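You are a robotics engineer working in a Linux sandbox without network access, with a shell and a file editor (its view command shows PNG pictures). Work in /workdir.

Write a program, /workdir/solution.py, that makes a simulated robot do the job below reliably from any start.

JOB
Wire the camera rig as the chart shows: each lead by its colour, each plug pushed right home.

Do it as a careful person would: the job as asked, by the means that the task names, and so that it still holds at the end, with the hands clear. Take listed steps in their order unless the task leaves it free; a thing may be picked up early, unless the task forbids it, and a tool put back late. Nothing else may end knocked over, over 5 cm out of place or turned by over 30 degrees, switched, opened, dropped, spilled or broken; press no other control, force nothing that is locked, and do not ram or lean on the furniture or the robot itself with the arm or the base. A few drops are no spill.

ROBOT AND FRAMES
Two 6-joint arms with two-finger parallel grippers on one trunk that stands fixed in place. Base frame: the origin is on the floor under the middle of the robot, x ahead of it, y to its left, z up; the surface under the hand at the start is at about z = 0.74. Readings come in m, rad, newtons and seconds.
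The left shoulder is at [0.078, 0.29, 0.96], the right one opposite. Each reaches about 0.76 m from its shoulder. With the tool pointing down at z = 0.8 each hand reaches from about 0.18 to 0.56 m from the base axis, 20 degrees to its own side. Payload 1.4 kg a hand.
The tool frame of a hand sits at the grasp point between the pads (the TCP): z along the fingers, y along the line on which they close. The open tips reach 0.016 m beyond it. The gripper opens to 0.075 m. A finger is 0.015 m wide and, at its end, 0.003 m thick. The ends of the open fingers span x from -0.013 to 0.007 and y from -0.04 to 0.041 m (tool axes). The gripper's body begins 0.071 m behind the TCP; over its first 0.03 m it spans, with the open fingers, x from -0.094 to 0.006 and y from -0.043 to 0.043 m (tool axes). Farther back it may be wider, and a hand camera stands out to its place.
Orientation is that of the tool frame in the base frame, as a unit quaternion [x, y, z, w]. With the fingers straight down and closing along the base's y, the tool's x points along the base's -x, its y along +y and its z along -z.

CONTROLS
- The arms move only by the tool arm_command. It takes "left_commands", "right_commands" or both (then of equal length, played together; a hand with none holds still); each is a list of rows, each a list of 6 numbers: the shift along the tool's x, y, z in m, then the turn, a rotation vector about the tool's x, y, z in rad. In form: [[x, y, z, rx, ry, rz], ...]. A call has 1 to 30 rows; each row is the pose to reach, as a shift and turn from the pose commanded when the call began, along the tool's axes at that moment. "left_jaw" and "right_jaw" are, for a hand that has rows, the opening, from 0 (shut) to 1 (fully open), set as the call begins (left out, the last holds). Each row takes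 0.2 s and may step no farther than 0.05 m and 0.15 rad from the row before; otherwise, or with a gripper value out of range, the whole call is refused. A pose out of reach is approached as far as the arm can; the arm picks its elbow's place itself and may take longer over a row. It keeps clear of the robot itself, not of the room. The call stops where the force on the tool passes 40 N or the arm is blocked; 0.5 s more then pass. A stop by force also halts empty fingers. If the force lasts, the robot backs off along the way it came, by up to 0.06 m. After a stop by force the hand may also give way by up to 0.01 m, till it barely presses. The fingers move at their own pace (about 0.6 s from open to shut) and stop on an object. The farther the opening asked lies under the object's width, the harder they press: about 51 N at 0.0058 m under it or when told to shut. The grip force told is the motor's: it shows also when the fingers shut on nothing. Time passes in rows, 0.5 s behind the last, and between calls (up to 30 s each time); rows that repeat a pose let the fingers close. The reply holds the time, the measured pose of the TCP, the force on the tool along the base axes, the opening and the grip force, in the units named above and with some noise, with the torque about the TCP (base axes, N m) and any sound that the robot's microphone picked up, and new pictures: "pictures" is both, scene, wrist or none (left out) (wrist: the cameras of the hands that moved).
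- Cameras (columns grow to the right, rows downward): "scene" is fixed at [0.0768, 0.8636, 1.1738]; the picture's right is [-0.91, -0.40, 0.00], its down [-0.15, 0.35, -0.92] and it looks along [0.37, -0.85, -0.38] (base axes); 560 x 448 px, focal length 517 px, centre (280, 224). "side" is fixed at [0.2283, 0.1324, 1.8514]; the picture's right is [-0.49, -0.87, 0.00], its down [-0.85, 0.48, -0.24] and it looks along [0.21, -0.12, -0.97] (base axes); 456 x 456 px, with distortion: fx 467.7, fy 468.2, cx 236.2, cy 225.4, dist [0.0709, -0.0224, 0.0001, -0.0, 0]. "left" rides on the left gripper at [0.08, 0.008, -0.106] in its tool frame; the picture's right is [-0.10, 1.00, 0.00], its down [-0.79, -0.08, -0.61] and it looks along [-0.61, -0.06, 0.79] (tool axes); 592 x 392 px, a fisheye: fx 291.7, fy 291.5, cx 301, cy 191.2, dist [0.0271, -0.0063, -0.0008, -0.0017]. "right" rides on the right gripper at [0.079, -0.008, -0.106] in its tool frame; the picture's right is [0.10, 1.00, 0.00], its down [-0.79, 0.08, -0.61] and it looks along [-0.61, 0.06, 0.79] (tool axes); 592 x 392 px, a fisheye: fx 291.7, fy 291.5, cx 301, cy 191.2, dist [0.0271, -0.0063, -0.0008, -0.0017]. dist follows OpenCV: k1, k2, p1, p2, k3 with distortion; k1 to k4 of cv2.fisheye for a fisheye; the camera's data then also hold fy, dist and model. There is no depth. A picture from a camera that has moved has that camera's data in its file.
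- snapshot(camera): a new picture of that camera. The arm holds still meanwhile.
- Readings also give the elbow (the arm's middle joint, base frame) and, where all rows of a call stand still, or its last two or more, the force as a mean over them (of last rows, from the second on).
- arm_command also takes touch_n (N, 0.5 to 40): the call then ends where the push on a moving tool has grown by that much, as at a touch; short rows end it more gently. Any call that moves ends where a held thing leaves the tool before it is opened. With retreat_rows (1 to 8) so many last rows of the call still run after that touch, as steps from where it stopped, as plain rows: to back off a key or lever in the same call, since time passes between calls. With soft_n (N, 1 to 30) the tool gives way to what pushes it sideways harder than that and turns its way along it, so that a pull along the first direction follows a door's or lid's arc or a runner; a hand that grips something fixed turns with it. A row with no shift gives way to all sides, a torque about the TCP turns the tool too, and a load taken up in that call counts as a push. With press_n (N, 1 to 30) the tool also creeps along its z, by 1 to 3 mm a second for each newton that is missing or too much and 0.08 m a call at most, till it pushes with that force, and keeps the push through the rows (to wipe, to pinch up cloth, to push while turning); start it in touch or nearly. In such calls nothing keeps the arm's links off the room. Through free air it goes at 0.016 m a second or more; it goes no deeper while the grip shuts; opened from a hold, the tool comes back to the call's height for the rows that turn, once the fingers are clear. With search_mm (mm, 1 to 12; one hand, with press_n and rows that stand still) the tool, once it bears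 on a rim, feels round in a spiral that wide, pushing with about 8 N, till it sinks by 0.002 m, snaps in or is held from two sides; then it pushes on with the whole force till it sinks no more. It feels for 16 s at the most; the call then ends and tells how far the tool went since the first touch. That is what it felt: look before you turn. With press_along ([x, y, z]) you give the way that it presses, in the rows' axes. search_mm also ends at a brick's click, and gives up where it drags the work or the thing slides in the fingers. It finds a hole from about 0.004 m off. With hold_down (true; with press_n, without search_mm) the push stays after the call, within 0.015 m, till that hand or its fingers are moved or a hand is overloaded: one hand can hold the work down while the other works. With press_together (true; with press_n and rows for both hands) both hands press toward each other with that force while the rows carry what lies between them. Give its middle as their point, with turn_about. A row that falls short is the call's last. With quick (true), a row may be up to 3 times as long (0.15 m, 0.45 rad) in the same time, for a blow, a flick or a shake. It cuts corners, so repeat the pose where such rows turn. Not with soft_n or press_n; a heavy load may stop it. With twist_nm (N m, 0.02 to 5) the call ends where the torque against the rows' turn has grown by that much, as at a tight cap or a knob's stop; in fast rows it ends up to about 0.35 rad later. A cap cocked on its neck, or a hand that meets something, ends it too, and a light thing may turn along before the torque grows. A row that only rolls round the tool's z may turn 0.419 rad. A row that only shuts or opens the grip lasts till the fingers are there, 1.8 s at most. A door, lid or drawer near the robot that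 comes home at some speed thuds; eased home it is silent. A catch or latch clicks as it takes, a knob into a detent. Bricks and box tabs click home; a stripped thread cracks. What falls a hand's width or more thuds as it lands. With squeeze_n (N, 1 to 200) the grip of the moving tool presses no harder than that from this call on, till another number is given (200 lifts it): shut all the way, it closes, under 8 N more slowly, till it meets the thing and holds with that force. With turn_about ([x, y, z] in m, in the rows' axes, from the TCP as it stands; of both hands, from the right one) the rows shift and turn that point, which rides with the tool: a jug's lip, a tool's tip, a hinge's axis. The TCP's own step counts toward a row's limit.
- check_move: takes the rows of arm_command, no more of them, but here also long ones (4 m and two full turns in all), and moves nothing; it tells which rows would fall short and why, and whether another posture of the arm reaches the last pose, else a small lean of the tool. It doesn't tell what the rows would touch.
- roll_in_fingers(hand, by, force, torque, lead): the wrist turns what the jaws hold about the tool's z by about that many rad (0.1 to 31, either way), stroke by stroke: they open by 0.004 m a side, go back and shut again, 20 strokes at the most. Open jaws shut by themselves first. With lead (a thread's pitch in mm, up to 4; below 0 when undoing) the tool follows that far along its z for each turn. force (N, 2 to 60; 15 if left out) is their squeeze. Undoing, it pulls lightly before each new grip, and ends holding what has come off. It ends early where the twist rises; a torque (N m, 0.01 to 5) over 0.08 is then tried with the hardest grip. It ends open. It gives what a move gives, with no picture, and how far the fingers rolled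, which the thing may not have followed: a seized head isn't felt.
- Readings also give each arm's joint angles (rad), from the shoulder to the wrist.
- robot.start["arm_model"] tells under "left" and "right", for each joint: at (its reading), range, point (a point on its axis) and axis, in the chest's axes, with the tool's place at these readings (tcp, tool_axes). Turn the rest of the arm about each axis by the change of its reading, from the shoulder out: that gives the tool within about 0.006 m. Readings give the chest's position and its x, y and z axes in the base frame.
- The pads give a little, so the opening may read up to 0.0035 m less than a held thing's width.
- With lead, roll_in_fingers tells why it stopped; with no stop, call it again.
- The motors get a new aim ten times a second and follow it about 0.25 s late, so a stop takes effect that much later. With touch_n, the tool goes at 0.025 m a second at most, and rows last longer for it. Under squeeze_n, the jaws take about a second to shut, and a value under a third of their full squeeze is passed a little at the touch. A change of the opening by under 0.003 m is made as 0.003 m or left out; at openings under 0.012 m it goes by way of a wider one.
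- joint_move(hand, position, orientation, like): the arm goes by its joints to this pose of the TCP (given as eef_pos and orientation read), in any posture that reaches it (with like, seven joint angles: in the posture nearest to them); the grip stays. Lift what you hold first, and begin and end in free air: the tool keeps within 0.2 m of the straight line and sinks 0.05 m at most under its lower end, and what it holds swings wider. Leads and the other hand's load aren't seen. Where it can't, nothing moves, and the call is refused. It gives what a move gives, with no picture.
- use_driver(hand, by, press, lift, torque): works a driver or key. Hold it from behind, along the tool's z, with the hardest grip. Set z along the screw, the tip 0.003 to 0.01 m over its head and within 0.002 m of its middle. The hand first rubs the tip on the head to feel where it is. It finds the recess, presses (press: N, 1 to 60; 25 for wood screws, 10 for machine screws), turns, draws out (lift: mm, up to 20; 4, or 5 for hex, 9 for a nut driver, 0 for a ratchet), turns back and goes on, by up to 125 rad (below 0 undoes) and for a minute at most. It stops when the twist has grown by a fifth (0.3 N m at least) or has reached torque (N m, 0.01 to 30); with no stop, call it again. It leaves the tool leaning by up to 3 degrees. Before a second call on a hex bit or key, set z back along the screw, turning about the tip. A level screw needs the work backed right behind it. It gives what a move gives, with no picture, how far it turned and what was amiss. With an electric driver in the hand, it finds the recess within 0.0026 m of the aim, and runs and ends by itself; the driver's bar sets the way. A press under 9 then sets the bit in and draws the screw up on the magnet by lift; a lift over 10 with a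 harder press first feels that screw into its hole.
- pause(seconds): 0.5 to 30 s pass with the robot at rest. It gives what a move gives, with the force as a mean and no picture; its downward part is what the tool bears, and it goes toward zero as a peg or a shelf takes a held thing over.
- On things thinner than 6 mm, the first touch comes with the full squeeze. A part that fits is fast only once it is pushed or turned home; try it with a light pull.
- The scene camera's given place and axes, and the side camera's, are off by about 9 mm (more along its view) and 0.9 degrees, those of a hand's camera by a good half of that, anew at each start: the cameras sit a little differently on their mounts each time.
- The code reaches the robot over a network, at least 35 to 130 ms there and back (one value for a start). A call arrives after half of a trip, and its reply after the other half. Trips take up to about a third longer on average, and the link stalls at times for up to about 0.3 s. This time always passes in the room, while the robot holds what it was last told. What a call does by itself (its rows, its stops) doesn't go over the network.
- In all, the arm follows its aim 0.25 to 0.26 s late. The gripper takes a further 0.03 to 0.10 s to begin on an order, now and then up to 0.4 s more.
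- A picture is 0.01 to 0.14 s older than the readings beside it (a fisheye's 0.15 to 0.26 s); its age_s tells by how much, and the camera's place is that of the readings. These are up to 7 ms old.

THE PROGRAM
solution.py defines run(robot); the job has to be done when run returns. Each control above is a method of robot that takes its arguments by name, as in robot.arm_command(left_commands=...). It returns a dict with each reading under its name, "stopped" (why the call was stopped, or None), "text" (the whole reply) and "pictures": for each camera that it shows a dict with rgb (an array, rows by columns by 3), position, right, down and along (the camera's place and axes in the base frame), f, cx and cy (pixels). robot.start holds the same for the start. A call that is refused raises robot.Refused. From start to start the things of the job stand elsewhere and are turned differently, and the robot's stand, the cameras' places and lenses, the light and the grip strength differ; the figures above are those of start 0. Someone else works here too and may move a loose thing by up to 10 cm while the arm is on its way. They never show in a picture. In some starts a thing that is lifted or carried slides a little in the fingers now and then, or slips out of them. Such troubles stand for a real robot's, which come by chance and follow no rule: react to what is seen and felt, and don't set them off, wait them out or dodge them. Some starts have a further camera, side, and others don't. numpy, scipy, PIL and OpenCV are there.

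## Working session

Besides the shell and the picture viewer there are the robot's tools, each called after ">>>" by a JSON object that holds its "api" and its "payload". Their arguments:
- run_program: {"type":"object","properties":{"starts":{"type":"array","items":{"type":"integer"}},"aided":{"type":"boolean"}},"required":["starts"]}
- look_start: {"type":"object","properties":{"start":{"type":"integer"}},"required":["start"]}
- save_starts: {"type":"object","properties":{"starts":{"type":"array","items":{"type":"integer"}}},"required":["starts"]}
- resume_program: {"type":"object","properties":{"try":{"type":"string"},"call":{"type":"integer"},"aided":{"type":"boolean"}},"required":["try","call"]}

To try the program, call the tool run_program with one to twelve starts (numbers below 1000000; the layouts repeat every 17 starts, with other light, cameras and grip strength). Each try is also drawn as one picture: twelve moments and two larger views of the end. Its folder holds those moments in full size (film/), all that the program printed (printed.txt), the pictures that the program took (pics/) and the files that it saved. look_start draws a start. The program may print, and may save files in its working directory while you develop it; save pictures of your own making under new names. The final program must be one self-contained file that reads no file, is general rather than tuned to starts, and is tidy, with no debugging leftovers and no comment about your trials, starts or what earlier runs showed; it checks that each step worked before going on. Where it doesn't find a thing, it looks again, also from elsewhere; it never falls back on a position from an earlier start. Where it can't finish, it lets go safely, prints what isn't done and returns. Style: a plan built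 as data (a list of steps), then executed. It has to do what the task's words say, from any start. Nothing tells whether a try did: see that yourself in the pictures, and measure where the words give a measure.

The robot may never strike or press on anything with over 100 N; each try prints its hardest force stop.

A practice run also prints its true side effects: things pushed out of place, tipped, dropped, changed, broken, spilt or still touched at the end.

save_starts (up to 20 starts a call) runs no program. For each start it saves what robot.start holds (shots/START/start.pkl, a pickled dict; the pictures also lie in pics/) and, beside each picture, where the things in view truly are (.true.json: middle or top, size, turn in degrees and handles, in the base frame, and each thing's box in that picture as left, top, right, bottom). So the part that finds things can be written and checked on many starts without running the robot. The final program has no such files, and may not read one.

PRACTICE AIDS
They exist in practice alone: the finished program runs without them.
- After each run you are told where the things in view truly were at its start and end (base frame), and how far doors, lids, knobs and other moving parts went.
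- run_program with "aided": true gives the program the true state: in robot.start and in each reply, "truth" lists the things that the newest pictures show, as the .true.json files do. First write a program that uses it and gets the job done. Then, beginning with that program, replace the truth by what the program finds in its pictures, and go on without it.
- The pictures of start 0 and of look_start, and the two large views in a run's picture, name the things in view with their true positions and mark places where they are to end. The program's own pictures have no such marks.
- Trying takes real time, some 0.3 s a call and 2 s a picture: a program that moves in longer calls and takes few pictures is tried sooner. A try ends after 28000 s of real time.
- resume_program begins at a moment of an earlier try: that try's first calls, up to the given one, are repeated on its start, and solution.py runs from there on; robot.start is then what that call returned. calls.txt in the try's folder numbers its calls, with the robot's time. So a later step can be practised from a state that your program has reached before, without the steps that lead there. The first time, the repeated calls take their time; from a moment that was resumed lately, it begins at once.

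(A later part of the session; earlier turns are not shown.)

```bash
cd /workdir && sed -n 1,470p job.py
```

```text
from lib import *  #dev

# -------------------------------------------------------------- loose plugs

TILT = 27 * DEG
HOLD_AT = 23.5 * MM
ON_TABLE = np.diag([0.004, 0.004, 0.0003, 0.005, 0.005, 0.2]) ** 2
BRIGHT = (1.0, 0.0, 0.0)
IN_SOCKET = np.diag([0.004, 0.0008, 0.0006, 0.02, 0.05, 0.03]) ** 2


def socket_pose(socket):
    return Pose((0, SOCKETS[socket][1] * MM, 0))


def spread_about(pose, view, sizes):
    """A covariance from sizes along and across the line of sight to pose, and about pose's axes."""
    ray = (pose.p - view.camera.p) / np.linalg.norm(pose.p - view.camera.p)
    along, across, *turns = np.array(sizes) ** 2
    spread = np.zeros((6, 6))
    spread[:3, :3] = across * np.eye(3) + (along - across) * np.outer(ray, ray)
    spread[3:, 3:] = pose.R @ np.diag(turns) @ pose.R.T
    return spread


def spread_in_hand(pose, view, sizes):
    """A covariance for a held plug: sizes along, up and across the line of sight, and about its axes at the grip."""
    ray = (pose.p - view.camera.p) / np.linalg.norm(pose.p - view.camera.p)
    up = np.cross(ray, pose.R[:, 1]) / np.linalg.norm(np.cross(ray, pose.R[:, 1]))
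    root = np.zeros((6, 6))
    root[:3, :3] = np.c_[ray, up, np.cross(ray, up)] * sizes[:3] * MM
    root[3:, 3:] = pose.R * sizes[3:] * DEG
    root[:3, 3:] = -skew(HOLD_AT * pose.R[:, 0]) @ root[3:, 3:]
    return root @ root.T


def pinched(held):
    """The pose that the pads force on a plug which lay at held in the tool's frame."""
    ahead = held.R[:, 0] * (1, 0, 1) / np.hypot(held.R[0, 0], held.R[2, 0])
    return Pose(held.p * (1, 0, 1), np.c_[ahead, (0, 1, 0), np.cross(ahead, (0, 1, 0))])


def slide(pose, view, axis, by):
    """pose, moved along the line of sight till its coordinate axis has changed by so much."""
    ray = pose.p - view.camera.p
    return pose.shifted(*(ray * by / ray[axis]))


def lattice(xs, ys, z):
    return np.array([(x, y, z) for x in xs for y in ys])


def gaps(points, others):
    """For each point, how far the nearest of the others is, as seen from above."""
    return np.linalg.norm(points[:, None, :2] - others[:, :2], axis=2).min(1, initial=1.0)


def left_of(points, line):
    """How far points lie to the left of a line that leads away from the rig."""
    line = line[line[:, 0].argsort()]
    return points[..., 1] - np.interp(points[..., 0], line[:, 0], line[:, 1])


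def finger_room(points):
    """How far beside a seated plug's cord the points of a loose plug must lie, for the fingers to get at it."""
    return np.interp(points[..., 0], (-0.13, -0.05), (0.016, 0.03))


def intrusion(points, cord):
    """How far a plug, given by points along it, lies inside the room that a hanging cord takes."""
    return (finger_room(points) - abs(left_of(points, cord))).max(-1)


class Grip:
    """A way to take a lead with the fingertips on the table; tool is given in the plug's frame."""

    def __init__(self, shape, spot=Pose((-HOLD_AT, 0, 0)), tilt=TILT, lean=0.0, flipped=False, clutter=0.0):
        self.spot, self.tilt, self.lean, self.flipped, self.clutter = spot, tilt, lean, flipped, clutter
        self.on_body = spot.p[0] > -shape.length
        self.width = shape.width if self.on_body else 4.5 * MM
        self.jaw = self.width + (7 * MM if clutter > 0.05 else 11 * MM) if self.on_body else 17 * MM
        heading = flat_pose(spot.p, spot.yaw + np.pi * flipped) @ Pose(R=rotation((lean, 0, 0)))
        tool = heading @ tool_pose((-10 * MM * np.sin(tilt), 0, 0), 0, tilt)
        self.tool = tool.shifted(z=-shape.height / 2 - (tool @ FINGER)[:, 2].min())


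class Plug:
    """A loose plug as it was last seen."""

    def __init__(self, colour, shape, pose, score, ground):
        self.colour, self.shape, self.pose, self.score, self.ground = colour, shape, pose, score, ground
        self.mix, self.lead, self.on_edge = PAINTS[colour][1], np.zeros(2), False
        self.trail = ground.trail(colour, shape, pose)
        self.beside = ground.view.free.copy()
        for part in shape.parts:
            hull = cv2.convexHull(ground.view.project(pose @ part).round().astype(np.int32))
            cv2.fillConvexPoly(self.beside, hull, 0)
            cv2.polylines(self.beside, [hull], True, 0, 4)
        self.grip = Grip(shape, clutter=self.clutter(Pose((-HOLD_AT, 0, 0)), shape.width))
        top = ground.view.paints_at(pose @ lattice(np.arange(-30, -2) * MM, (-0.002, 0.002), shape.height / 2))
        neutral = (COLOURS.index("white"), COLOURS.index("black"), BARE, -1)
        self.covered = float((~np.isin(top, (COLOURS.index(colour), *neutral))).mean())
        around = ground.view.paints_at(pose @ lattice(np.arange(-40, 20, 3) * MM, (-0.025, -0.016, 0.016, 0.025), 0))
        self.on_table = (around == BARE).sum() > 0.25 * (around >= 0).sum()

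    @property
    def middle(self):
        return self.pose @ np.array([-self.shape.length / 2, 0, 0])

    def spine(self, pose=None):
        """Points from the shoulder to the end of the boot."""
        return (pose or self.pose) @ lattice(np.linspace(0, -self.shape.length - self.shape.boot, 8), (0,), 0)

    def line(self, steps=30):
        """Points a millimetre apart along the plug and so many steps of its cord, led straight on past its trail."""
        end = self.trail[-1] if self.trail else Pose(self.spine()[-1], self.pose.R)
        cord = [*(pose.p for pose in self.trail), *end @ lattice(-STEP * np.arange(1, 9), (0,), 0)]
        corners = np.array([self.pose @ (self.shape.nose, 0, 0), *self.spine(), *cord[:steps]])
        return np.linspace(corners[:-1], corners[1:], 6, endpoint=False, axis=1).reshape(-1, 3)

    def lies_under(self, other):
        """Whether another plug, or the first part of its cord, was seen to lie on this one's cord."""
        line, paint = self.line(), COLOURS.index(other.colour)
        crossing = gaps(line, other.line(8)) < 0.003
        return other.colour != self.colour and any(
            (plug.ground.view.paints_at(line)[crossing] == paint).sum() >= 3 for plug in (self, other))

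    def crowds(self, other):
        """Whether this plug, itself free to be taken, lies where the fingers would have to get at another."""
        return self.grip.clutter < 0.3 < other.grip.clutter and gaps(self.spine(), other.spine()[2:5]).min() < 0.027

    def right_of(self, other):
        return left_of(self.middle, other.line()) < left_of(other.middle, self.line())

    def heading_at(self, place):
        """The heading that the stiff cord will give the plug once it is moved to place."""
        tail = (self.trail or [self.pose])[-1] @ np.array([STEP * len(self.trail) - 0.15, 0, 0])
        before, after = (complex(*(point - tail)[:2]) for point in (self.pose.p, place))
        return self.pose.yaw + 1.2 * np.angle(after / before)

    def seek_cord(self, view, spot):
        """The plug's pose, shifted so that a spot of its trail lies on the cord as seen in view; and how plain that is."""
        shifts, spot = np.arange(-12, 13) * MM, self.pose @ spot
        paints = view.paints_at(spot @ lattice(np.arange(-12, 13, 2) * MM, shifts, 0)).reshape(-1, len(shifts))
        shares = (paints == COLOURS.index(self.colour)).mean(0)
        best = (gaussian_filter1d(shares, 1.5) - 15 * abs(shifts)).argmax()
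        return self.pose.shifted(*(shifts[best] * spot.R[:, 1])), shares[best]

    def clutter(self, spot, width):
        """The share of the room for the fingers at spot that is taken by other things."""
        gaps = width / 2 + np.arange(1.5, 9) * MM
        room = self.pose @ spot @ lattice(np.arange(-8, 8.1, 1.5) * MM, np.r_[gaps, -gaps], 0)
        room[:, 2] = TABLE_Z + 2.5 * MM
        view = self.ground.view
        shown = sample(self.beside, view.project(room), cv2.INTER_NEAREST) > 0
        return float((shown & (view.paints_at(room) != BARE)).sum() / max(shown.sum(), len(room) / 2))

    def gone_in(self, view):
        """Whether a view shows the bare table where the plug lay."""
        body = self.pose @ lattice(np.arange(-30, -1) * MM, (-0.003, 0, 0.003), 0)
        return (view.paints_at(body) == BARE).mean() > 0.5

    def grips(self):
        """The ways to take hold of the plug or its cord, in order to move it."""
        spots = [(Pose((-back * MM, 0, 0)), self.shape.width) for back in (10, 17, 24, 29)]
        spots += [(Pose((-43 * MM, 0, 0)), 8 * MM)] + [(self.pose.inv() @ pose, 7 * MM) for pose in self.trail]
        for spot, width in spots:
            clutter = self.clutter(spot, width)
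            for tilt, lean, flipped in itertools.product((-12, 8, 24, 35), (0, -14, 14), (False, True)):
                yield Grip(self.shape, spot, tilt * DEG, lean * DEG, flipped, clutter)


# ------------------------------------------------------------------- the job

# The chart, from right to left; this is also the order of work, so that each cord comes to lie on the finished ones.
WIRING = {
    "orange": ("LAMP/POWER", "SUPPLY/LAMP"),
    "black": ("SUPPLY/TRIGGER", "TRIGGER/POWER"),
    "purple": ("TRIGGER/SYNC B", "CAMERA B/SYNC"),
    "yellow": ("TRIGGER/SYNC A", "CAMERA A/SYNC"),
    "green": ("CAMERA B/DATA", "RECORDER/CAM B"),
    "red": ("CAMERA A/DATA", "RECORDER/CAM A"),
    "white": ("RECORDER/LAN", "NETWORK/LAN"),
}
CLEAR_Z = 0.04
LIFT = 0.02
# how far a plug is moved at the least to get it clear, and how far its cord may then pull it back
TOW, SPRING = 0.025, 0.015
# x and z of the tool, its tilt and its opening, for looks at the table
LOOKOUTS = [(-0.17, 0.09, 0, 0.0), (-0.09, 0.04, 15, 0.075), (-0.24, 0.10, -15, 0.0), (-0.12, 0.04, 32, 0.075)]
# where a nose is likeliest to enter, in mm to the left of and above a socket's middle, and how widely that scatters
AIMS = {"lan": (0, -0.3, 0.6, 1.1), "usb": (0, 0.2, 0.6, 0.9), "jack": (0, 0.6, 0.6, 0.9), "dc": (0, 0.6, 0.6, 0.9)}
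# By its outline, a level plug seems to point upward by this much.
NOSE_UP = 1.4 * DEG
MOST_SETBACKS = 50
# newtons, row by row
FEEL = (4, 7.5, 7.5)
PUSHES = [(10, 20, 30, 25, 11, 3, 3), (11, 23, 33, 26, 12, 3, 3), (12, 25, 36, 26, 12, 3, 3)]


def between(socket, colour):
    """Whether a socket lies between the two that a lead of this colour joins."""
    right, left = WIRING[colour]
    return SOCKETS[right][1] < SOCKETS[socket][1] < SOCKETS[left][1]


class Setback(Exception):
    """A step that did not work out."""


class Job:
    """The state of the work. Its steps may give further steps, which are then taken first."""

    def __init__(self, robot):
        self.robot, self.front = robot, Front()
        self.troubles = (Setback, robot.Refused, ValueError, cv2.error)
        self.hands = {side: Hand(robot, side, self.front) for side in ("left", "right")}
        self.wiring = {socket: colour for colour, ends in WIRING.items() for socket in ends}
        self.shapes = {colour: Shape(SOCKETS[socket][0]) for socket, colour in self.wiring.items()}
        self.postures = {colour: [shape] + [Shape(shape.kind, on_edge=True)] * (not shape.round)
                         for colour, shape in self.shapes.items()}
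        self.courses = {socket: course_scores(socket_pose(mate).p[1] - socket_pose(socket).p[1])
                        for ends in WIRING.values() for socket, mate in (ends, ends[::-1])}
        self.loose, self.awkward, self.stale, self.topples = [], set(), False, 0
        self.seated, self.proud = set(), set()
        self.tries, self.clearings, self.searches, self.checks = Counter(), Counter(), Counter(), 0
        self.failed_grips, self.checked = [], False
        self.hand = None

    # ---- moving about

    def use(self, side):
        """Makes the hand of a side the working one, with the other one out of its way."""
        if self.hand and self.hand.side != side:
            self.park(self.hand.side)
        self.hand = self.hands[side]
        return self.hand

    def go(self, *waypoints, **options):
        view = self.hand.move(*waypoints, **options)
        if self.hand.stopped:
            raise Setback("the arm met something")
        return view

    def look(self, *waypoints, **options):
        return self.settle(self.go(*waypoints, look=True, **options))

    def settle(self, view):
        """Places a view by the rig's lettering, with the known plugs left out."""
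        for socket in self.seated:
            view.cover(self.shapes[self.wiring[socket]], socket_pose(socket))
        if self.hand.load:
            view.cover(self.hand.load.shape, self.hand.tool @ self.hand.load.held)
        before = view.camera  #dev
        self.hand.sight(view)
        view.jump = dd(view.camera.minus(before))  #dev
        return view

    def route(self, goal):
        """Waypoints to goal that pass over everything on the table."""
        here = self.hand.tool
        rise = [here.shifted(z=CLEAR_Z - here.p[2])] if here.p[2] < CLEAR_Z - 0.008 else []
        drop = [goal.shifted(z=CLEAR_Z - goal.p[2])] if goal.p[2] < CLEAR_Z - 0.008 else []
        return rise + drop + [goal]

    def sides_near(self, y):
        """Both sides, first the one that is nearer to a place along the rig."""
        place = self.hands["left"].base.inv() @ np.array([0, y, 0])
        return ("left", "right") if place[1] > 0 else ("right", "left")

    def clearance(self, points):
        """How far points stay from the devices and the seated plugs."""
        boxes = [((0.1, 0, -0.011), (0.105, 0.42, 0.053))]
        for socket in self.seated:
            shape, y = self.shapes[self.wiring[socket]], socket_pose(socket).p[1]
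            boxes += [((-0.016, y, -0.001), (0.017, shape.width / 2, shape.height / 2 + 0.001)),
                      ((-0.043, y, -0.002), (0.011, 0.005, 0.006))]
        middles, halves = np.array(boxes).transpose(1, 0, 2)
        beyond = abs(points[:, None] - middles) - halves
        return (np.linalg.norm(beyond.clip(0), axis=2) + beyond.max(2).clip(None, 0)).min()

    def cord(self, socket):
        """Points along the plug in a socket and its cord, as far as that is in the air: as seen, or else as foreseen."""
        return socket_pose(socket) @ COURSES[self.courses[socket].argmax()]

    def hanging(self):
        return np.reshape([self.cord(socket) for socket in self.seated], (-1, 3))

    def sidestep(self, pose, grip, toward):
        """The shift from a grip at which the fingers come down with no hanging cord between them, best on the side of y = toward."""
        spot, cords = pose @ grip.spot, self.hanging()
        ahead, aside, _ = (spot.inv() @ cords[cords[:, 2] > TABLE_Z + 0.011]).T
        shifts = [shift * spot.R[:, 1] for shift in np.arange(-20, 21) * 2 * MM
                  if (abs(aside[abs(ahead) < 0.026] - shift) > grip.jaw / 2 + 0.005).all()]
        return min(shifts, key=lambda shift: np.linalg.norm(shift) - 0.3 * shift[1] * np.sign(toward - spot.p[1]), default=None)

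    def allows(self, side, pose, grip):
        """Whether a hand can take a grip on a plug at pose, clear of the devices, the seated plugs and their cords."""
        tool = pose @ grip.tool
        return (abs(tool.yaw) < 110 * DEG and self.clearance(tool @ gripper_points(grip.jaw)) > 0.0025
                and self.sidestep(pose, grip, 0.0) is not None and self.hands[side].reaches(tool))

    # ---- keeping track of the plugs

    def missing(self, colour):
        """How many plugs of a colour are still to be plugged in."""
        return sum(self.wiring[socket] == colour for socket in self.wiring.keys() - self.seated)

    def lying(self, colour):
        return [plug for plug in self.loose if plug.colour == colour]

    def note(self, view):
        """Brings the list of loose plugs up to date from a view; gives those that it shows."""
        ground, fresh = Ground(view), []
        for socket in self.seated:
            if abs(socket_pose(socket).p[1] - view.camera.p[1]) < 0.16:
                paints = view.paints_at(socket_pose(socket) @ COURSES)
                fit = (paints == COLOURS.index(self.wiring[socket])) - 0.5 * (paints >= 0)
                self.courses[socket] = 0.4 * self.courses[socket] + fit.mean(1)
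        for colour, shape in ((colour, shape) for colour in WIRING if self.missing(colour) for shape in self.postures[colour]):
            lenient = self.searches[colour] > 1
            for score, pose in ground.plugs(colour, shape):
                pose, agreeing = shape.fit(view, PAINTS[colour][1], pose, ON_TABLE, reaches=(3, 2, 1.5))
                plug = Plug(colour, shape, flat_pose(pose.p, pose.yaw), score + 0.5 * agreeing - 0.08 * shape.on_edge, ground)
                plain = ground.shows(shape, pose) and score > 0.55 and agreeing > 0.4 and (len(plug.trail) > 1 or score > 0.7)
                if plug.on_table and abs(pose.p[1]) < 0.58 and pose.p[0] > -0.3 and (plain or lenient and len(plug.trail) > 3):
                    fresh.append(plug)
        older = [plug for plug in self.loose if not plug.gone_in(view)]
        self.loose = []
        for plug in sorted(fresh, key=lambda plug: -plug.score) + older:
            apart = all(np.linalg.norm(plug.middle - other.middle) > 0.011 for other in self.loose)
            if apart and len(self.lying(plug.colour)) < self.missing(plug.colour):
                self.loose.append(plug)
        D.keep('note', view, [(p.shape, p.pose) for p in self.loose], f"{view.patches} {view.jump}", ' '.join(f"{p.colour[:2]}{'E'*p.shape.on_edge}({p.pose.p[0]*1e3:.0f},{p.pose.p[1]*1e3:.0f},{p.pose.yaw/DEG:.0f} s{p.score:.2f} c{p.grip.clutter:.2f} v{p.covered:.2f} t{len(p.trail)})" for p in fresh if p in self.loose))  #dev
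        return [plug for plug in fresh if plug in self.loose]

    def plug_in(self, view, socket):
        """A list with the pose of the plug that is seen in a socket; empty if none is."""
        colour, hole = self.wiring[socket], socket_pose(socket)
        shape = self.shapes[colour].behind(0)
        mix = BRIGHT if colour == "white" else PAINTS[colour][1]
        fits = [shape.fit(view, mix, hole.shifted(-out), IN_SOCKET, reaches=(4, 3, 2, 1.5)) for out in (0, 0.006)]
        if max(agreeing for _, agreeing in fits) < 0.7 and colour != "white":
            askew = [flat_pose(hole.p + (0.003, 0, 0), yaw * DEG) @ Pose((-0.004, 0, 0)) for yaw in (-20, -10, 10, 20)]
            fits += [shape.fit(view, mix, pose, IN_SOCKET, reaches=(4, 3, 2, 1.5)) for pose in askew]
        pose, agreeing = max(fits, key=lambda fit: fit[1] + 4 * fit[0].p[0].clip(None, 0))
        body = view.paints_at(pose @ lattice(np.arange(-29, -3) * MM, (-0.003, 0, 0.003), 0.003))
        boot = view.paints_at(pose @ lattice(np.arange(-48, -40) * MM, (-0.001, 0, 0.001), 0))
        share = (boot != BARE).mean() if colour == "white" else (body == COLOURS.index(colour)).mean()
        D.keep('seat', view, [(shape, pose)], socket, view.patches, pp(hole.inv() @ pose), round(agreeing, 2), round(share, 2), np.array([f[0].p[0] * 1e3 for f in fits]))  #dev
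        return [pose] if share > 0.5 and agreeing > (0.5 if colour == "white" else 0.3) else []

    @staticmethod
    def home(poses):
        """Whether a plug sits deep and straight in its socket, by the poses at which it was seen in one look or more."""
        if not poses:
            return False
        depth, yaw = np.median([(pose.p[0], pose.yaw) for pose in poses], 0)
        return depth > (-0.0005 if len(poses) < 3 else -0.001) and abs(yaw) < 4 * DEG

    # ---- choosing what to do

    def fitter(self, plug, socket, pose=None):
        """The side that can take a plug as it lies, or from pose, and put it into socket; or None."""
        hole, pose = socket_pose(socket), pose or plug.pose
        for side in self.sides_near((2 * hole.p[1] + pose.p[1]) / 3):
            if self.allows(side, pose, plug.grip) and self.hands[side].reaches(hole @ plug.grip.tool, 0.025):
                return side

    def goes_between(self, plug, colour):
        """Whether a plug already lies between another lead's ends, as its socket does; it then goes in between them."""
        socket = WIRING[plug.colour][0]
        return (between(socket, colour) and self.tries[socket] < 3 and not {socket, WIRING[colour][1]} & self.seated
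                and any(plug.right_of(end) for end in self.lying(colour))
                and all(plug.right_of(mate) for mate in self.lying(plug.colour) if mate is not plug))

    def cords_by(self, socket, plug):
        """The cords that a loose plug has to keep clear of, once socket is filled."""
        colour = self.wiring[socket]
        ends = [socket] if colour == plug.colour or self.goes_between(plug, colour) else WIRING[colour]
        return [self.cord(end) for end in ends]

    def in_way(self, plug, socket):
        """The other loose plugs that would lie under this one's lead if it were put into socket, or that hamper it now."""
        def hampers(other):
            return other.crowds(plug) or any(end.lies_under(other) for end in self.lying(plug.colour))

        others = [other for other in self.loose if other is not plug and self.clearings[socket] < 5]
        return [other for other in others if any(intrusion(other.spine(), cord) > 0 for cord in self.cords_by(socket, other))
                or self.clearings[socket] < 3 and hampers(other)]

    def first_to_clear(self, plug, socket):
        """What to move, and how far at least, to get a plug out of a socket's way: its other end, if that blocks it."""
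        spine = plug.spine()
        needed = SPRING + max([(finger_room(spine) - left_of(spine, cord)).max() for cord in self.cords_by(socket, plug)
                               if intrusion(spine, cord) > 0], default=0.0)
        for mate in self.lying(plug.colour):
            gap = mate.middle[1] - plug.middle[1]
            if plug.colour != self.wiring[socket] and 0 < gap < needed + 0.02:
                return mate, max(TOW, needed + 0.035 - gap)
        return plug, TOW

    def cost(self, plug, socket):
        """How unpromising it is to put plug into socket next."""
        left = socket == WIRING[plug.colour][1]
        crossed = any(plug.right_of(mate) == left for mate in self.lying(plug.colour) if mate is not plug)
        # The end that has to pass over another lead's cord goes first, while its own cord is slack.
        across = any(between(other, plug.colour) for other in self.seated)
        return (len(self.in_way(plug, socket)) + 6 * crossed + left * (2.5 if across else 0.5) + 0.3 * self.tries[socket]
                + 1.5 * plug.grip.clutter + 4 * plug.covered)

    def tow_grip(self, plug):
        """The best side and grip for moving a plug to a handier place."""
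        def cost(grip):
            spot, tool = plug.pose @ grip.spot.p, plug.pose @ grip.tool
            unlike = np.linalg.norm(np.reshape([tool.minus(other) for other in self.failed_grips], (-1, 2, 3)), axis=2)
            tried = (unlike[:, 0] < 0.02).sum() + (unlike < (0.008, 0.12)).all(1).sum()
            overhung = gaps(spot[None], self.hanging())[0] < 0.012
            return (4 * grip.clutter + 8 * abs(grip.spot.p[0] + HOLD_AT) + 0.4 * (not grip.on_body) + 0.6 * tried
                    + 0.8 * overhung + 0.4 * abs(grip.tilt - 20 * DEG) + 2.5 * abs(grip.lean) + 0.15 * tool.yaw ** 2)

        for grip in sorted(plug.grips(), key=cost):
            for side in self.sides_near(plug.middle[1]):
                if self.allows(side, plug.pose, grip):
                    return side, grip
        raise Setback("there is no way to take hold of the plug")

    def crowding(self, plug, points):
        """How much of the table round some points is taken by other leads than the held plug's, or by its other end."""
        ground = plug.ground
        taken = np.where(ground.seen, ~np.isin(ground.paint, (BARE, COLOURS.index(plug.colour))), 0.2).astype(np.float32)
        for other in self.loose:
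            for line, width in ((other.line(0), 16), (other.line(), 8)):
                cv2.polylines(taken, [ground.cells(line).round().astype(np.int32)], False, 1.0, width)
        return sample(cv2.blur(taken, (11, 41)), ground.cells(points), cv2.INTER_NEAREST).mean(-1)

    def free_place(self, plug, least, planned):
        """A clear place for the held plug, at least so far from where it lay and away from filled and planned sockets."""
        hand, order = self.hand, list(WIRING)
        places = lattice(np.arange(-0.14, -0.054, 0.006), plug.pose.p[1] + np.arange(-0.2, 0.2, 0.004), 0)
        headings = np.array([plug.heading_at(place) for place in places])
        # A plug that its cord turns sideways is laid down straighter than it will stay.
        poses = [plug.shape.lying(*place[:2], heading if abs(heading) < 0.8 else 0.3 * heading)
                 for place, heading in zip(places, headings)]
        spines = np.array([plug.spine(pose) for pose in poses])
        shifts = spines.mean(1)[:, :2] - plug.spine().mean(0)[:2]
        costs = 6 * self.crowding(plug, spines) + 1.5 * (abs(headings) - 0.6).clip(0)
        costs += 6 * np.linalg.norm(shifts, axis=1) + 2 * (np.linalg.norm(shifts, axis=1) < least)
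        yielding = any(order.index(self.wiring[socket]) < order.index(plug.colour) for socket in planned)
        costs += 2 * (shifts[:, 1] < least) if yielding else 1.5 * abs(places[:, 1] - socket_pose(plug.socket).p[1])
        if not plug.taken.on_body:
            costs += 60 * (abs(shifts[:, 1]) + shifts[:, 0]).clip(0) + 20 * (places[:, 0] + 0.11).clip(0)
        for other in self.loose:
            crossing = (left_of(spines.mean(1), other.line()) < 0) != plug.right_of(other)
            costs += (3 if other.colour == plug.colour else 0.8) * crossing
        depths = [intrusion(spines, cord) for socket in self.seated | planned for cord in self.cords_by(socket, plug)]
        costs += np.interp(np.max(depths, 0), (-SPRING, 0, 0.03), (0, 1.2, 3)) if depths else 0
        for pose, kept in itertools.product([poses[i] for i in costs.argsort()[:300]], (1, 0.5, 0)):
            pose = flat_pose(pose.p, kept * pose.yaw)
            tool = pose @ plug.taken.tool
            turn = abs(tool.yaw - (plug.pose @ plug.taken.tool).yaw)
            clear = self.clearance(tool @ gripper_points(plug.taken.jaw)) > 0.004
            if turn < 170 * DEG and clear and hand.reaches(tool) and self.fitter(plug, plug.socket, pose.shifted(0.01)):
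                return pose
        self.failed_grips.append(plug.pose @ plug.taken.tool)
        return plug.pose

    # ---- steps: getting ready

    def park(self, side):
```

```bash
cd /workdir && sed -n 470,963p job.py
```

```text
    def park(self, side):
        hand = self.hand = self.hands[side]
        hand.move(*self.route(hand.base @ tool_pose((0.33, 0.42 * hand.sign, 0.97), 0, 10 * DEG)), hold=0)
        self.hand = None

    def calibrate(self, side):
        """Finds how the hand's camera sits, and where the rig stands."""
        hand = self.use(side)
        nominal = hand.mount  #dev
        for x, y, tilt in ((0.38, 0.2, 20), (0.36, 0.3, 8), (0.33, 0.13, 28)):
            shots = []
            for jaw in (0.075, 0.052, 0.03):
                self.go(tool_pose((x, y * hand.sign, 0.86), 0, tilt * DEG), jaw=jaw, hold=4, look=True)
                shots.append((hand.reply["pictures"][side], hand.width))
            mount, agreeing = fit_mount(shots, hand.mount)
            if agreeing > 0.7:
                break
        if agreeing < 0.5:
            raise Setback("the fingers are not to be made out")
        hand.mount = mount
        hand.sample_table(shots[-1][0], lattice(np.arange(0.27, 0.46, 0.004), hand.sign * np.arange(0, 0.4, 0.004), 0.74))
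        view = hand.view(shots[-1][0])
        others = [(0.40, 0.12, 0.85, 28), (0.37, 0.28, 0.85, 22), (0.44, 0.2, 0.88, 20), (0.35, 0.1, 0.84, 25)]
        while not hand.find_rig(view):
            if not others:
                raise Setback("the rig is not in view")
            x, y, z, tilt = others.pop(0)
            view = self.go(tool_pose((x, y * hand.sign, z), 0, tilt * DEG), jaw=0.0, look=True)
        D.keep('rig', view, [], side, 'mount', dd(hand.mount.minus(nominal)), round(agreeing, 2), view.patches, pp(hand.base.inv()))  #dev
        for y in (0.33, 0.08):
            view = self.look(tool_pose((-0.11, y * hand.sign, 0.04), 0, 25 * DEG))
            D.keep('cal', view, [], view.patches, view.jump)  #dev

    def survey(self, side):
        for y in (0.06, 0.18, 0.30, 0.42):
            self.look_out(y * self.hands[side].sign, LOOKOUTS[0], side)

    def look_out(self, y, lookout, side):
        x, z, tilt, jaw = lookout
        goal = tool_pose((x, y, z), 0, tilt * DEG)
        if self.hands[side].reaches(goal):
            self.use(side)
            self.note(self.look(*self.route(goal), jaw=jaw))

    # ---- steps: wiring

    def wire(self):
        """Chooses the next piece of work, till all plugs are in or nothing is left to try."""
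        if any([hand.heard("pop") for hand in self.hands.values()]) and self.checks < 8:
            return [("check_all",), ("wire",)]
        if self.stale and self.loose:
            return [("glance",), ("wire",)]
        lost = [colour for colour in WIRING if len(self.lying(colour)) < self.missing(colour)]
        for colour in lost:
            if not self.searches[colour]:
                return [("search", colour), ("wire",)]
        for (most_tries, most_searches), (colour, sockets) in itertools.product(((7, 2), (12, 4)), WIRING.items()):
            choices = [(plug, socket) for socket in sockets for plug in self.lying(colour)
                       if socket not in self.seated and self.tries[socket] < most_tries]
            if choices:
                plug, socket = min(choices, key=lambda choice: self.cost(*choice))
                for other in self.loose:
                    if socket == sockets[1] and self.goes_between(other, colour):
                        return [("approach", other, WIRING[other.colour][0]), ("wire",)]
                return [("approach", plug, socket), ("wire",)]
            if colour in lost and self.searches[colour] < most_searches:
                return [("search", colour), ("wire",)]
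        if not self.checked and self.checks < 8:
            return [("check_all",), ("wire",)]

    def glance(self):
        """Looks over the part of the table where the work goes on, since one lead drags others along."""
        self.stale = False
        middle = np.mean([plug.middle[1] for plug in next(filter(None, map(self.lying, WIRING)))]) + 0.03
        for y in sorted((middle - 0.045, middle + 0.045), key=lambda y: abs(y - self.hand.tool.p[1]) if self.hand else y):
            sides = [side for side in self.sides_near(y) if self.hands[side].reaches(tool_pose((LOOKOUTS[0][0], y, LOOKOUTS[0][1])))]
            if sides:
                self.look_out(y, LOOKOUTS[0], self.hand.side if self.hand and self.hand.side in sides else sides[0])

    def search(self, colour):
        """Looks from one place after another till the plugs of a colour are accounted for."""
        self.searches[colour] += 1
        D.say('===== search', colour)  #dev
        middle = np.mean([socket_pose(socket).p[1] for socket in WIRING[colour]]) + 0.03 * (self.searches[colour] - 1)
        for lookout, step in itertools.product(LOOKOUTS, (0, 1, -1, 2, -2)):
            self.look_out(middle + 0.08 * step, lookout, self.sides_near(middle + 0.03 * step)[0])
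            if len(self.lying(colour)) == self.missing(colour):
                return
        return [("check_all",)]

    def outlook(self, plug, side):
        """Makes ready the hand, if possible of that side, that can look at a plug from close by; gives its pose."""
        x, y = np.clip(plug.middle[0] - 0.015, -0.2, -0.065), np.clip(plug.middle[1], -0.5, 0.5)
        for ahead, side, tilt, share in itertools.product((0, 0.04), (side, *self.hands), (12, 25, 0, -12), (1, 0.5, 0)):
            goal = tool_pose((min(x + ahead, -0.065), y, CLEAR_Z), share * np.clip(plug.pose.yaw, -0.9, 0.9), tilt * DEG)
            if self.hands[side].reaches(goal):
                self.use(side)
                return goal
        self.loose.remove(plug)
        raise Setback("the plug is out of reach")

    def inspect(self, plug, side):
        """Looks at a plug from close by; gives it as it is found there."""
        for _ in range(3):
            view = self.look(*self.route(self.outlook(plug, side)), jaw=0.06)
            shifts = {other: np.linalg.norm(other.middle - plug.middle)
                      for other in self.note(view) if other.colour == plug.colour}
            nearest = min(shifts, key=shifts.get, default=None)
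            unseen = plug in self.loose
            if unseen:
                self.loose.remove(plug)
            if nearest and shifts[nearest] < 0.025:
                return nearest
            again = Plug(plug.colour, plug.shape, plug.pose, 0.0, Ground(view))
            plug = again if len(again.trail) > 3 else plug
            if unseen and len(plug.trail) > 3:
                self.loose.append(plug)
                self.awkward.add(plug.colour)
                return plug
            if not nearest:
                break
            plug = nearest
        raise Setback("the plug is not where it was")

    def approach(self, plug, socket):
        """Plans the work on one plug: room for its cord first, then into its socket, or else to a handier place."""
        self.checked = False
        D.say('=====', plug.colour, socket, pp(plug.pose), 'try', self.tries[socket] + 1)  #dev
        if not self.in_way(plug, socket):
            self.tries[socket] += 1
            plug = self.inspect(plug, self.fitter(plug, socket) or self.sides_near(plug.middle[1])[0])
        for other in self.in_way(plug, socket):
            self.clearings[socket] += 1
            other, least = self.first_to_clear(other, socket)
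            seen = self.inspect(other, self.sides_near(other.middle[1])[0])
            empty = [end for end in WIRING[other.colour] if end not in self.seated and end != socket]
            return self.tow(seen, empty[0], least, {socket}) if np.linalg.norm(seen.middle - other.middle) < 0.008 else []
        side = self.fitter(plug, socket)
        untidy = (plug.grip.clutter > 0.3 or plug.covered > 0.1) and self.tries[socket] % 3 != 0
        if not side or untidy or plug.shape.on_edge or plug.colour in self.awkward:
            return self.tow(plug, socket, TOW + 0.01 * min(self.tries[socket] - 1, 4), set())
        return [("pick", plug, plug.grip, side, socket), ("carry", socket), ("insert", socket), ("release",),
                ("confirm", socket)]

    def tow(self, plug, socket, least, planned):
        """The steps that move a plug, which is meant for socket, to a clear place."""
        self.awkward.discard(plug.colour)
        side, grip = self.tow_grip(plug)
        D.say('tow', plug.colour, side, pp(plug.pose), pp(grip.spot), round(grip.tilt / DEG), grip.flipped, 'lean', round(grip.lean / DEG), round(grip.clutter, 2))  #dev
        return [("pick", plug, grip, side, socket), ("put_down", least, planned), ("release",), ("look_back",)]

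    def pick(self, plug, grip, side, socket):
        """Lowers the fingers round a plug or its cord till they touch the table, and shuts them."""
        hand, shape, pose, exact = self.use(side), plug.shape, plug.pose, grip is plug.grip
        room, lead = (grip.jaw - grip.width) / 2, np.zeros(3)

        def setback(why):
            self.awkward.add(plug.colour)
            self.failed_grips.append(plug.pose @ grip.tool)
            return Setback(why)

        def sight(view, pose, depth):
            spread = spread_about(pose, view, (depth, 0.004, 0.01, 0.01, 0.1))
            seen, agreeing = shape.seek(view, plug.mix, pose, spread) if grip.on_body else plug.seek_cord(view, grip.spot)
            D.keep('pick', view, [(shape, seen)], view.patches, view.jump, 'plug', pp(seen), round(agreeing, 2), 'off', dd(hand.tool.minus(seen @ grip.tool)), hand.force)  #dev
            if agreeing > 0.4:
                pose = flat_pose(seen.p, seen.yaw)
            elif exact or not grip.on_body and hand.tool.minus(pose @ grip.tool)[2] > 0.01:
                plug.trail = []
                raise setback("the lead is not under the hand")
            miss = hand.tool.minus(pose @ grip.tool)
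            return pose, (pose @ grip.spot).R.T @ miss[:3], miss[5]

        for _ in range(4):
            aside = self.sidestep(pose, grip, socket_pose(socket).p[1])
            parting = aside is not None and aside.any()
            goal = pose @ grip.tool.shifted(z=shape.height + 0.002 if parting else 0.022)
            if parting: D.say('parting', aside * 1e3)  #dev
            view = self.look(*(self.route(goal.shifted(*aside)) + [goal] if parting else self.route(goal)), jaw=grip.jaw)
            pose, miss, turn = sight(view, pose, 0.004)
            if abs(miss[1]) < 0.004 and abs(miss[0]) < 0.01 and abs(turn) < 5 * DEG:
                break
        for attempt in range(4):
            goal = (pose @ grip.tool).shifted(*lead)
            view = self.look(goal.shifted(z=0.012), goal.shifted(z=-0.004), slow=1, press=np.zeros(6))
            lead = lead - 0.6 * np.clip(hand.tool.p - (pose @ grip.tool).p, -0.006, 0.006) * (1, 1, 0)
            pose, miss, turn = sight(view, pose, 0.004)
            if miss[2] > 0.009 and hand.force[2] > 5 and (attempt or abs(miss[1]) < room):
                break
            propped = max(0, -miss[2] - 0.0012)
            if miss[2] < 0.003:
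                pose, miss, turn = sight(view, slide(pose, view, 2, miss[2] + propped), 0.0002)
            if miss[2] < (0.003 if exact else 0.006) and abs(miss[1]) < room and -0.005 < miss[0] < 0.003 and abs(turn) < 6 * DEG:
                break
            lead[2] -= 0.002 * (miss[2] > 0.003 and hand.force[2] < 4)
        if miss[2] > (0.003 if exact else 0.007) or abs(miss[1]) > room + 0.002 or abs(miss[0]) > 0.006:
            raise setback("the fingers do not get down beside the plug")
        view = self.settle(hand.send([hand.aim] * 6, jaw=0.0, look=True))
        D.say('width', hand.width, hand.reply[hand.side + '_grasp_force'])  #dev
        widths = [posture.width for posture in self.postures[plug.colour]] if grip.on_body else [grip.width]
        if not min(widths) - 0.004 < hand.width < max(widths) + (0.0005 if exact else 0.004):
            raise setback("the grip is not on the plug alone")
        plug.held, plug.taken, plug.socket, hand.load = hand.tool.inv() @ pose, grip, socket, plug
        plug.on_edge = len(widths) > 1 and hand.width < min(widths) + 0.001
        self.loose.remove(plug)
        if exact and plug.on_edge:
            raise Setback("the plug lies on its edge")
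        if exact:
            self.measure_grip(view, slide(pose, view, 2, hand.tool.minus(pose @ grip.tool)[2] + propped))

    def refit(self, view, expected, pose, agreeing):
        """A fit of the held plug, or, if that is poor, a better one from among the ways it can have slid and tipped."""
        if agreeing > 0.75:
            return pose, agreeing
        plug, pivot = self.hand.load, Pose((-HOLD_AT, 0, 0))
        spread = spread_in_hand(expected, view, (0.3, 4, 0.3, 0.5, 8, 0.7))
        starts = [expected @ pivot @ Pose((0, 0, z * MM), rotation((0, pitch * DEG, 0))) @ pivot.inv()
                  for z in (-5, -2.5, 0, 2.5, 5) for pitch in (-12, -6, 0, 6, 12)]
        best = max((plug.shape.fit(view, plug.mix, expected, spread, (4, 3, 2, 1.5), start) for start in starts),
                   key=lambda fit: fit[1])
        return best if best[1] > agreeing + 0.1 else (pose, agreeing)

    def measure_grip(self, view, pose):
        """Finds how a plug that was just taken, and still lies on the table, sits in the fingers."""
        tool, plug = self.hand.tool, self.hand.load
        expected = tool @ pinched(tool.inv() @ pose)
        fit = plug.shape.seek(view, plug.mix, expected, spread_in_hand(expected, view, (0.2, 2, 0.5, 0.6, 0.5, 1)))
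        pose, agreeing = self.refit(view, expected, *fit)
        plug.held = tool.inv() @ pose
        D.keep('held', view, [(plug.shape, pose)], view.patches, dd(pose.minus(expected)), round(fit[1], 2), round(agreeing, 2), 'nominal', pp(plug.grip.tool @ plug.held))  #dev
        if agreeing < 0.45:
            raise Setback("the plug is not to be made out in the fingers")

    def way_to(self, goal):
        """Waypoints that draw the held plug from under whatever lies over it, and take it over goal no higher than need be."""
        hand, plug, cords = self.hand, self.hand.load, self.hanging()
        pose = hand.tool @ plug.held

        def top_near(pose):
            return cords[gaps(cords, plug.spine(pose)) < 0.02, 2].max(initial=Ground.LEVEL)

        outline = pose @ np.vstack(plug.shape.parts)
        overhead = any(self.clearance(outline * (1, 1, 0) + (0, 0, z)) < 0.008 for z in (-0.004, 0.004))
        back = min((-0.056 if overhead else -0.02) - outline[:, 0].max(), 0)
        snared = pose.p[2] < -0.02 and (plug.covered > 0.02 or top_near(pose) > Ground.LEVEL)
        draws = [(min(-by * pose.R[0, 0], back), -by * pose.R[1, 0], 0.004) for by in (0.03 * snared, 0.015 * snared, 0)]
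        pose = pose.shifted(*next((draw for draw in draws if hand.reaches(hand.tool.shifted(*draw))), draws[-1]))
        span = goal.minus(pose)
        way = [pose.nudged(span * share) for share in np.linspace(0, 1, 2 + int(np.linalg.norm(span[:3]) / 0.014))]
        heights = np.array([max(step.p[2], top_near(step) + LIFT) if plug.taken.on_body else pose.p[2] for step in way])
        heights = np.minimum(np.maximum.accumulate(heights), np.maximum.accumulate(heights[::-1])[::-1])
        D.say('way', pp(pose)[:3], 'snared' * int(snared), 'top', round(heights.max() * 1e3))  #dev
        return [step @ plug.held.inv() for step in [pose] + [step.shifted(z=z - step.p[2]) for step, z in zip(way, heights)]]

    def tool_for(self, socket, depth, aside):
        """The tool's pose at which the held plug's nose is so deep in a socket, and so far off its middle."""
        plug = self.hand.load
        nose = Pose(socket_pose(socket).p + (depth, *aside), rotation((0, -NOSE_UP, 0)))
        return nose @ Pose((-plug.shape.nose, 0, 0)) @ plug.held.inv()

    def nose_offset(self, socket):
        plug = self.hand.load
        return self.hand.tool @ plug.held @ np.array([plug.shape.nose, 0, 0]) - socket_pose(socket).p

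    def land(self, socket, waypoints, depth, aim, press=None):
        """Brings the nose straight to a point before a socket, and learns by how much to lead it next time."""
        hand, plug = self.hand, self.hand.load
        run_in = [self.tool_for(socket, depth - back, aim + plug.lead) for back in (0.004, 0)]
        view = hand.land(*waypoints, *run_in, press=press)
        if hand.stopped:
            raise Setback("the arm met something")
        lag = self.nose_offset(socket)[1:] - aim  #dev
        plug.lead = np.clip(plug.lead - 0.7 * (self.nose_offset(socket)[1:] - aim), -0.005, 0.005)
        self.settle(view)
        if plug.colour == "white":
            self.check_rear(view)
        else:
            self.follow_grip(view)
        D.say('land', aim * 1e3, 'lag', lag * 1e3, 'lead', plug.lead * 1e3, 'nose', self.nose_offset(socket) * 1e3, self.hand.force)  #dev
        return view

    def carry(self, socket):
        """Brings the held plug before its socket; a white one is first looked at with the table behind it."""
        hand, plug = self.hand, self.hand.load
        before = self.tool_for(socket, -0.02, (0, 0))
        if plug.colour == "white":
            view = self.look(*self.way_to(socket_pose(socket) @ Pose((-0.075, 0, -0.006), rotation((0, 20 * DEG, 0)))))
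            self.follow_grip(view)
            plug.rear = (hand.tool @ plug.held).inv() @ self.fit_rear(view, hand.tool @ plug.held)[0]
        way = [] if plug.colour == "white" else self.way_to(before @ plug.held)
        self.land(socket, way + [before], -0.008, MM * np.array(AIMS[plug.shape.kind][:2]))

    def fit_rear(self, view, expected):
        shape = self.hand.load.shape
        spread = spread_in_hand(expected, view, (0.2, 2, 0.3, 0.3, 0.3, 0.3))
        return shape.behind(-shape.length).fit(view, BRIGHT, expected, spread, (4, 3, 2, 1.5))

    def check_rear(self, view):
        """Only the rear of a white plug shows against the pale devices: enough to notice a slip, but not to follow it."""
        hand, plug = self.hand, self.hand.load
        expected = hand.tool @ plug.held @ plug.rear
        pose, agreeing = self.fit_rear(view, expected)
        D.keep('grip', view, [(plug.shape, pose)], view.patches, view.jump, 'rear', round(np.linalg.norm(pose.p - expected.p) * 1e3, 1), round(agreeing, 2), hand.width)  #dev
        if hand.width < plug.shape.width - 0.005 or agreeing < 0.3 or np.linalg.norm(pose.p - expected.p) > 0.0016:
            raise Setback("the plug has shifted in the fingers")

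    def follow_grip(self, view):
        """Looks whether the plug has slid in the fingers, and follows it if it has."""
        hand, plug = self.hand, self.hand.load
        if hand.width < plug.shape.width - 0.005:
            raise Setback("the plug slipped out")
        expected, nose = hand.tool @ plug.held, np.array([plug.shape.nose, 0, 0])
        spread = spread_in_hand(expected, view, (0.2, 1, 0.3, 0.5, 1.5, 0.7))
        pose, agreeing = self.refit(view, expected, *plug.shape.fit(view, plug.mix, expected, spread, (3, 2, 1.5, 1.5)))
        D.keep('grip', view, [(plug.shape, pose)], view.patches, view.jump, 'change', dd(pose.minus(expected)), round(agreeing, 2), hand.width)  #dev
        if np.linalg.norm(pose @ nose - expected @ nose) > 0.0004:
            plug.held = hand.tool.inv() @ pose
        off = (plug.held @ plug.grip.tool).minus(Pose())
        if agreeing < 0.4 or np.linalg.norm(off[:3]) > 0.011 or np.linalg.norm(off[3:]) > 10 * DEG:
            raise Setback("the plug has shifted in the fingers")

    def push(self, socket, forces, realign=False):
        """Presses the held plug along its socket with one force after another; gives how deep the nose is then."""
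        hand = self.hand
        rest = hand.joints_for(self.tool_for(socket, self.nose_offset(socket)[0], (0, 0))) if realign else hand.q
        newton = hand.lead_for(np.array([1.0, 0, 0]), socket_pose(socket).p)
        view = self.settle(hand.send([rest - hand.sag + force * newton for force in forces], quick=True, look=True))
        D.keep('push', view, [(hand.load.shape, hand.tool @ hand.load.held)], max(forces), view.patches, view.jump, 'nose', self.nose_offset(socket) * 1e3, pp(hand.tool @ hand.load.held)[3:], hand.force, D.truth(hand, hand.load.colour), hand.sounds, str(hand.stopped)[11:16])  #dev
        return self.nose_offset(socket)[0]

    def drive(self, socket, snapped=False):
        """Pushes the entered plug, harder each time, till it is heard and seen to be home; tells whether it is."""
        hand, nose, before = self.hand, self.hand.load.shape.nose, 0.0
        for forces in PUSHES:
            depth = self.push(socket, forces, realign=forces is not PUSHES[0])
            snapped |= hand.heard("snap", "click")
            if snapped and (depth > nose - 0.0009 or nose - 0.0018 < depth < before + 0.0003):
                return True
            if depth < 0.0015:
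                return False
            before = depth
        return depth > nose - (0.0035 if snapped else 0.0015)

    def ease(self):
        """Takes the strain off the arm."""
        hand = self.hand
        rest = hand.motors - hand.sag
        hand.send([hand.aim + (rest - hand.aim) * share for share in (0.5, 0.9, 0.9)])

    def insert(self, socket):
        """Sets the nose on the likeliest spot, time after time, till it is felt to enter; then pushes it home."""
        hand, plug = self.hand, self.hand.load
        spots = lattice(*[np.arange(-3.5, 3.6, 0.1) * MM] * 2, 0)[:, :2]
        first, scatter = MM * np.reshape(AIMS[plug.shape.kind], (2, 2))
        chances = (1 + (((spots - first) / scatter) ** 2).sum(1) / 4) ** -3
        hand.heard("snap", "click")
        for _ in range(11):
            depth, *aside = self.nose_offset(socket)
            back = [self.tool_for(socket, -0.004, aside)] if depth > -0.003 else []
            press = hand.lead_for(np.array([2.0, 0, 0]), socket_pose(socket).p)
            view = self.land(socket, back, 0.001, spots[chances.argmax()], press)
            # The touch tells the one thing that the camera cannot: how far along the line of sight the plug sits.
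            plug.held = hand.tool.inv() @ slide(hand.tool @ plug.held, view, 0, -self.nose_offset(socket)[0])
            D.say('    at', self.nose_offset(socket)[1:] * 1e3)  #dev
            chances *= 1 - 0.8 * np.exp(-(np.linalg.norm(spots - self.nose_offset(socket)[1:], axis=1) / 0.0009) ** 4)
            entered = self.push(socket, FEEL) > 0.0007
            if entered and self.drive(socket):
                return
            self.ease()
            if entered or hand.adrift:
                self.look(self.tool_for(socket, -0.03, self.nose_offset(socket)[1:]), slow=1, press=np.zeros(6))
                if self.nose_offset(socket)[0] > 0:
                    return
                hand.resync()
        raise Setback("the plug does not go in")

    def release(self):
        """Opens the fingers without strain and lifts them clear; on the way they topple a plug that stands on its edge."""
        hand, plug = self.hand, self.hand.load
        self.ease()
        hand.load, self.stale = None, True
        hand.send([hand.motors - hand.sag] * 3, jaw=hand.width + 0.013)
        if plug.on_edge:
            self.topples += 1
            level = hand.tool.shifted(z=TABLE_Z + 0.0125 - (hand.tool @ FINGER)[:, 2].min())
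            hand.move(level, level @ Pose((0, 0.021 if self.topples % 2 else -0.021, 0)), slow=1)
            D.say('topple', (hand.tool @ FINGER)[:, 2].min() * 1e3 - TABLE_Z * 1e3)  #dev
        hand.move(hand.tool.shifted(-0.004, 0, 0.02), hand.tool.shifted(-0.01, 0, CLEAR_Z - hand.tool.p[2]), hold=0)
        hand.resync()

    def put_down(self, least, planned):
        """Lays the held plug on a clear part of the table."""
        hand, plug = self.hand, self.hand.load
        place = self.free_place(plug, least, planned)
        D.say('put down', pp(place))  #dev
        goal = place @ plug.taken.tool
        hand.move(*self.way_to(place), goal.shifted(z=0.004), goal, slow=1, press=np.zeros(6))
        self.loose.append(Plug(plug.colour, plug.shape, place, 0.0, plug.ground))

    def look_back(self):
        """Looks where the plug that was put down has come to rest."""
        self.note(self.look(*self.route(self.outlook(self.loose[-1], self.hand.side)), jaw=0.06))

    def confirm(self, socket):
        """Looks whether the plug has stayed in its socket."""
        self.seated.add(socket)
        self.proud.discard(socket)
        self.searches[self.wiring[socket]] = 0
        view = self.look(tool_pose((-0.055, socket_pose(socket).p[1], 0.05), 0, 22 * DEG), jaw=0.06)
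        if not self.home(self.plug_in(view, socket)):
            return [("check", [socket])]
        self.note(view)

    def check_all(self):
        self.checks, self.checked = self.checks + 1, True
        sockets = list(SOCKETS)[::1 if self.hand and self.hand.side == "left" else -1]
        return [("check", sockets[a:b]) for a, b in ((0, 3), (3, 7), (7, 11), (11, 14))]

    def check(self, sockets):
        """Looks at some neighbouring sockets from above, and again at any whose plug does not seem home."""
        ys = {socket: socket_pose(socket).p[1] for socket in sockets}
        found = {socket: [] for socket in sockets}
        for shift in (None, -0.03, 0.04):
            doubtful = [socket for socket in sockets if not self.home(found[socket])
                        and (shift is None or socket in self.seated or found[socket])]
            if not doubtful:
                break
            y = np.mean([ys[socket] for socket in doubtful]) + (shift or 0)
            self.use(self.sides_near(np.mean(list(ys.values())))[0])
            for x, z in ((-0.02, 0.07), (-0.04, 0.06)):
                view = self.look(*self.route(tool_pose((x, y, z), 0, 20 * DEG)), jaw=0.0)
                if view.sighted:
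                    break
            for socket in doubtful:
                found[socket] += self.plug_in(view, socket)
        self.seated = (self.seated - set(sockets)) | {socket for socket in sockets if found[socket]}
        self.proud = (self.proud - set(sockets)) | {socket for socket in sockets
                                                    if found[socket] and not self.home(found[socket])}
        return [step for socket in sockets if socket in self.proud and self.tries[socket] < 12
                for step in (("press_home", socket, found[socket][-1]), ("release",), ("confirm", socket))]

    def press_home(self, socket, pose):
        """Takes hold of a plug that stands out of its socket and pushes it in."""
        D.say('===== press home', socket, pp(pose))  #dev
        hand, colour = self.use(self.sides_near(pose.p[1])[0]), self.wiring[socket]
        grip, self.checked = Grip(self.shapes[colour]), False
        self.tries[socket] += 2
        straight = socket_pose(socket).shifted(pose.p[0])
        askew = abs((pose @ grip.spot).p[1] - straight.p[1])
        self.look(*self.route((straight @ grip.tool).shifted(z=0.02)), jaw=grip.jaw + 2.5 * askew)
        view = self.look(straight @ grip.tool, slow=1)
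        hand.send([hand.aim] * 6, jaw=0.0)
        plug = Plug(colour, self.shapes[colour], straight, 1.0, Ground(view))
        plug.held, plug.taken, plug.socket, hand.load = hand.tool.inv() @ straight, grip, socket, plug
        self.push(socket, FEEL)
        self.drive(socket, snapped=True)

    def recover(self):
        """Lets go of whatever is held, on the table, and lifts the hand."""
        hand, self.stale = self.hand, True
        if hand and hand.load and hand.width > (0.008 if hand.load.taken.on_body else 0.0005):
            with contextlib.suppress(*self.troubles):
                self.ease()
                self.put_down(0.0, set())
            self.release()
        elif hand:
            hand.load = None
            hand.send([hand.motors - hand.sag] * 3, jaw=min(hand.width + 0.01, 0.075))
            hand.move(hand.tool.shifted(z=max(0, CLEAR_Z - hand.tool.p[2])), hold=0)
            hand.resync()


def run(robot):
    job, setbacks = Job(robot), 0
    plan = [("park", "right"),
            ("calibrate", "left"), ("survey", "left"),
            ("calibrate", "right"), ("survey", "right"),
            ("wire",)]
    while plan and setbacks < MOST_SETBACKS:
        action, *arguments = plan.pop(0)
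        if action == "wire" and len(robot.log) > D.cap: break  #dev
        try:
            plan[:0] = getattr(job, action)(*arguments) or []
        except job.troubles as setback:
            print(f"{action}: {setback}")
            D.say('SETBACK', action, setback)  #dev
            if not isinstance(setback, Setback): D.say(__import__('traceback').format_exc())  #dev
            setbacks += 1
            job.recover()
            plan = [] if action == "calibrate" else plan if action == "survey" else [("wire",)]
    for side in sorted(job.hands, key=lambda side: job.hands[side] is not job.hand):
        job.park(side)
    undone = [socket for socket in job.wiring if socket not in job.seated - job.proud]
    print("Not plugged in: " + ", ".join(undone) if undone else "All plugs are in.")
```

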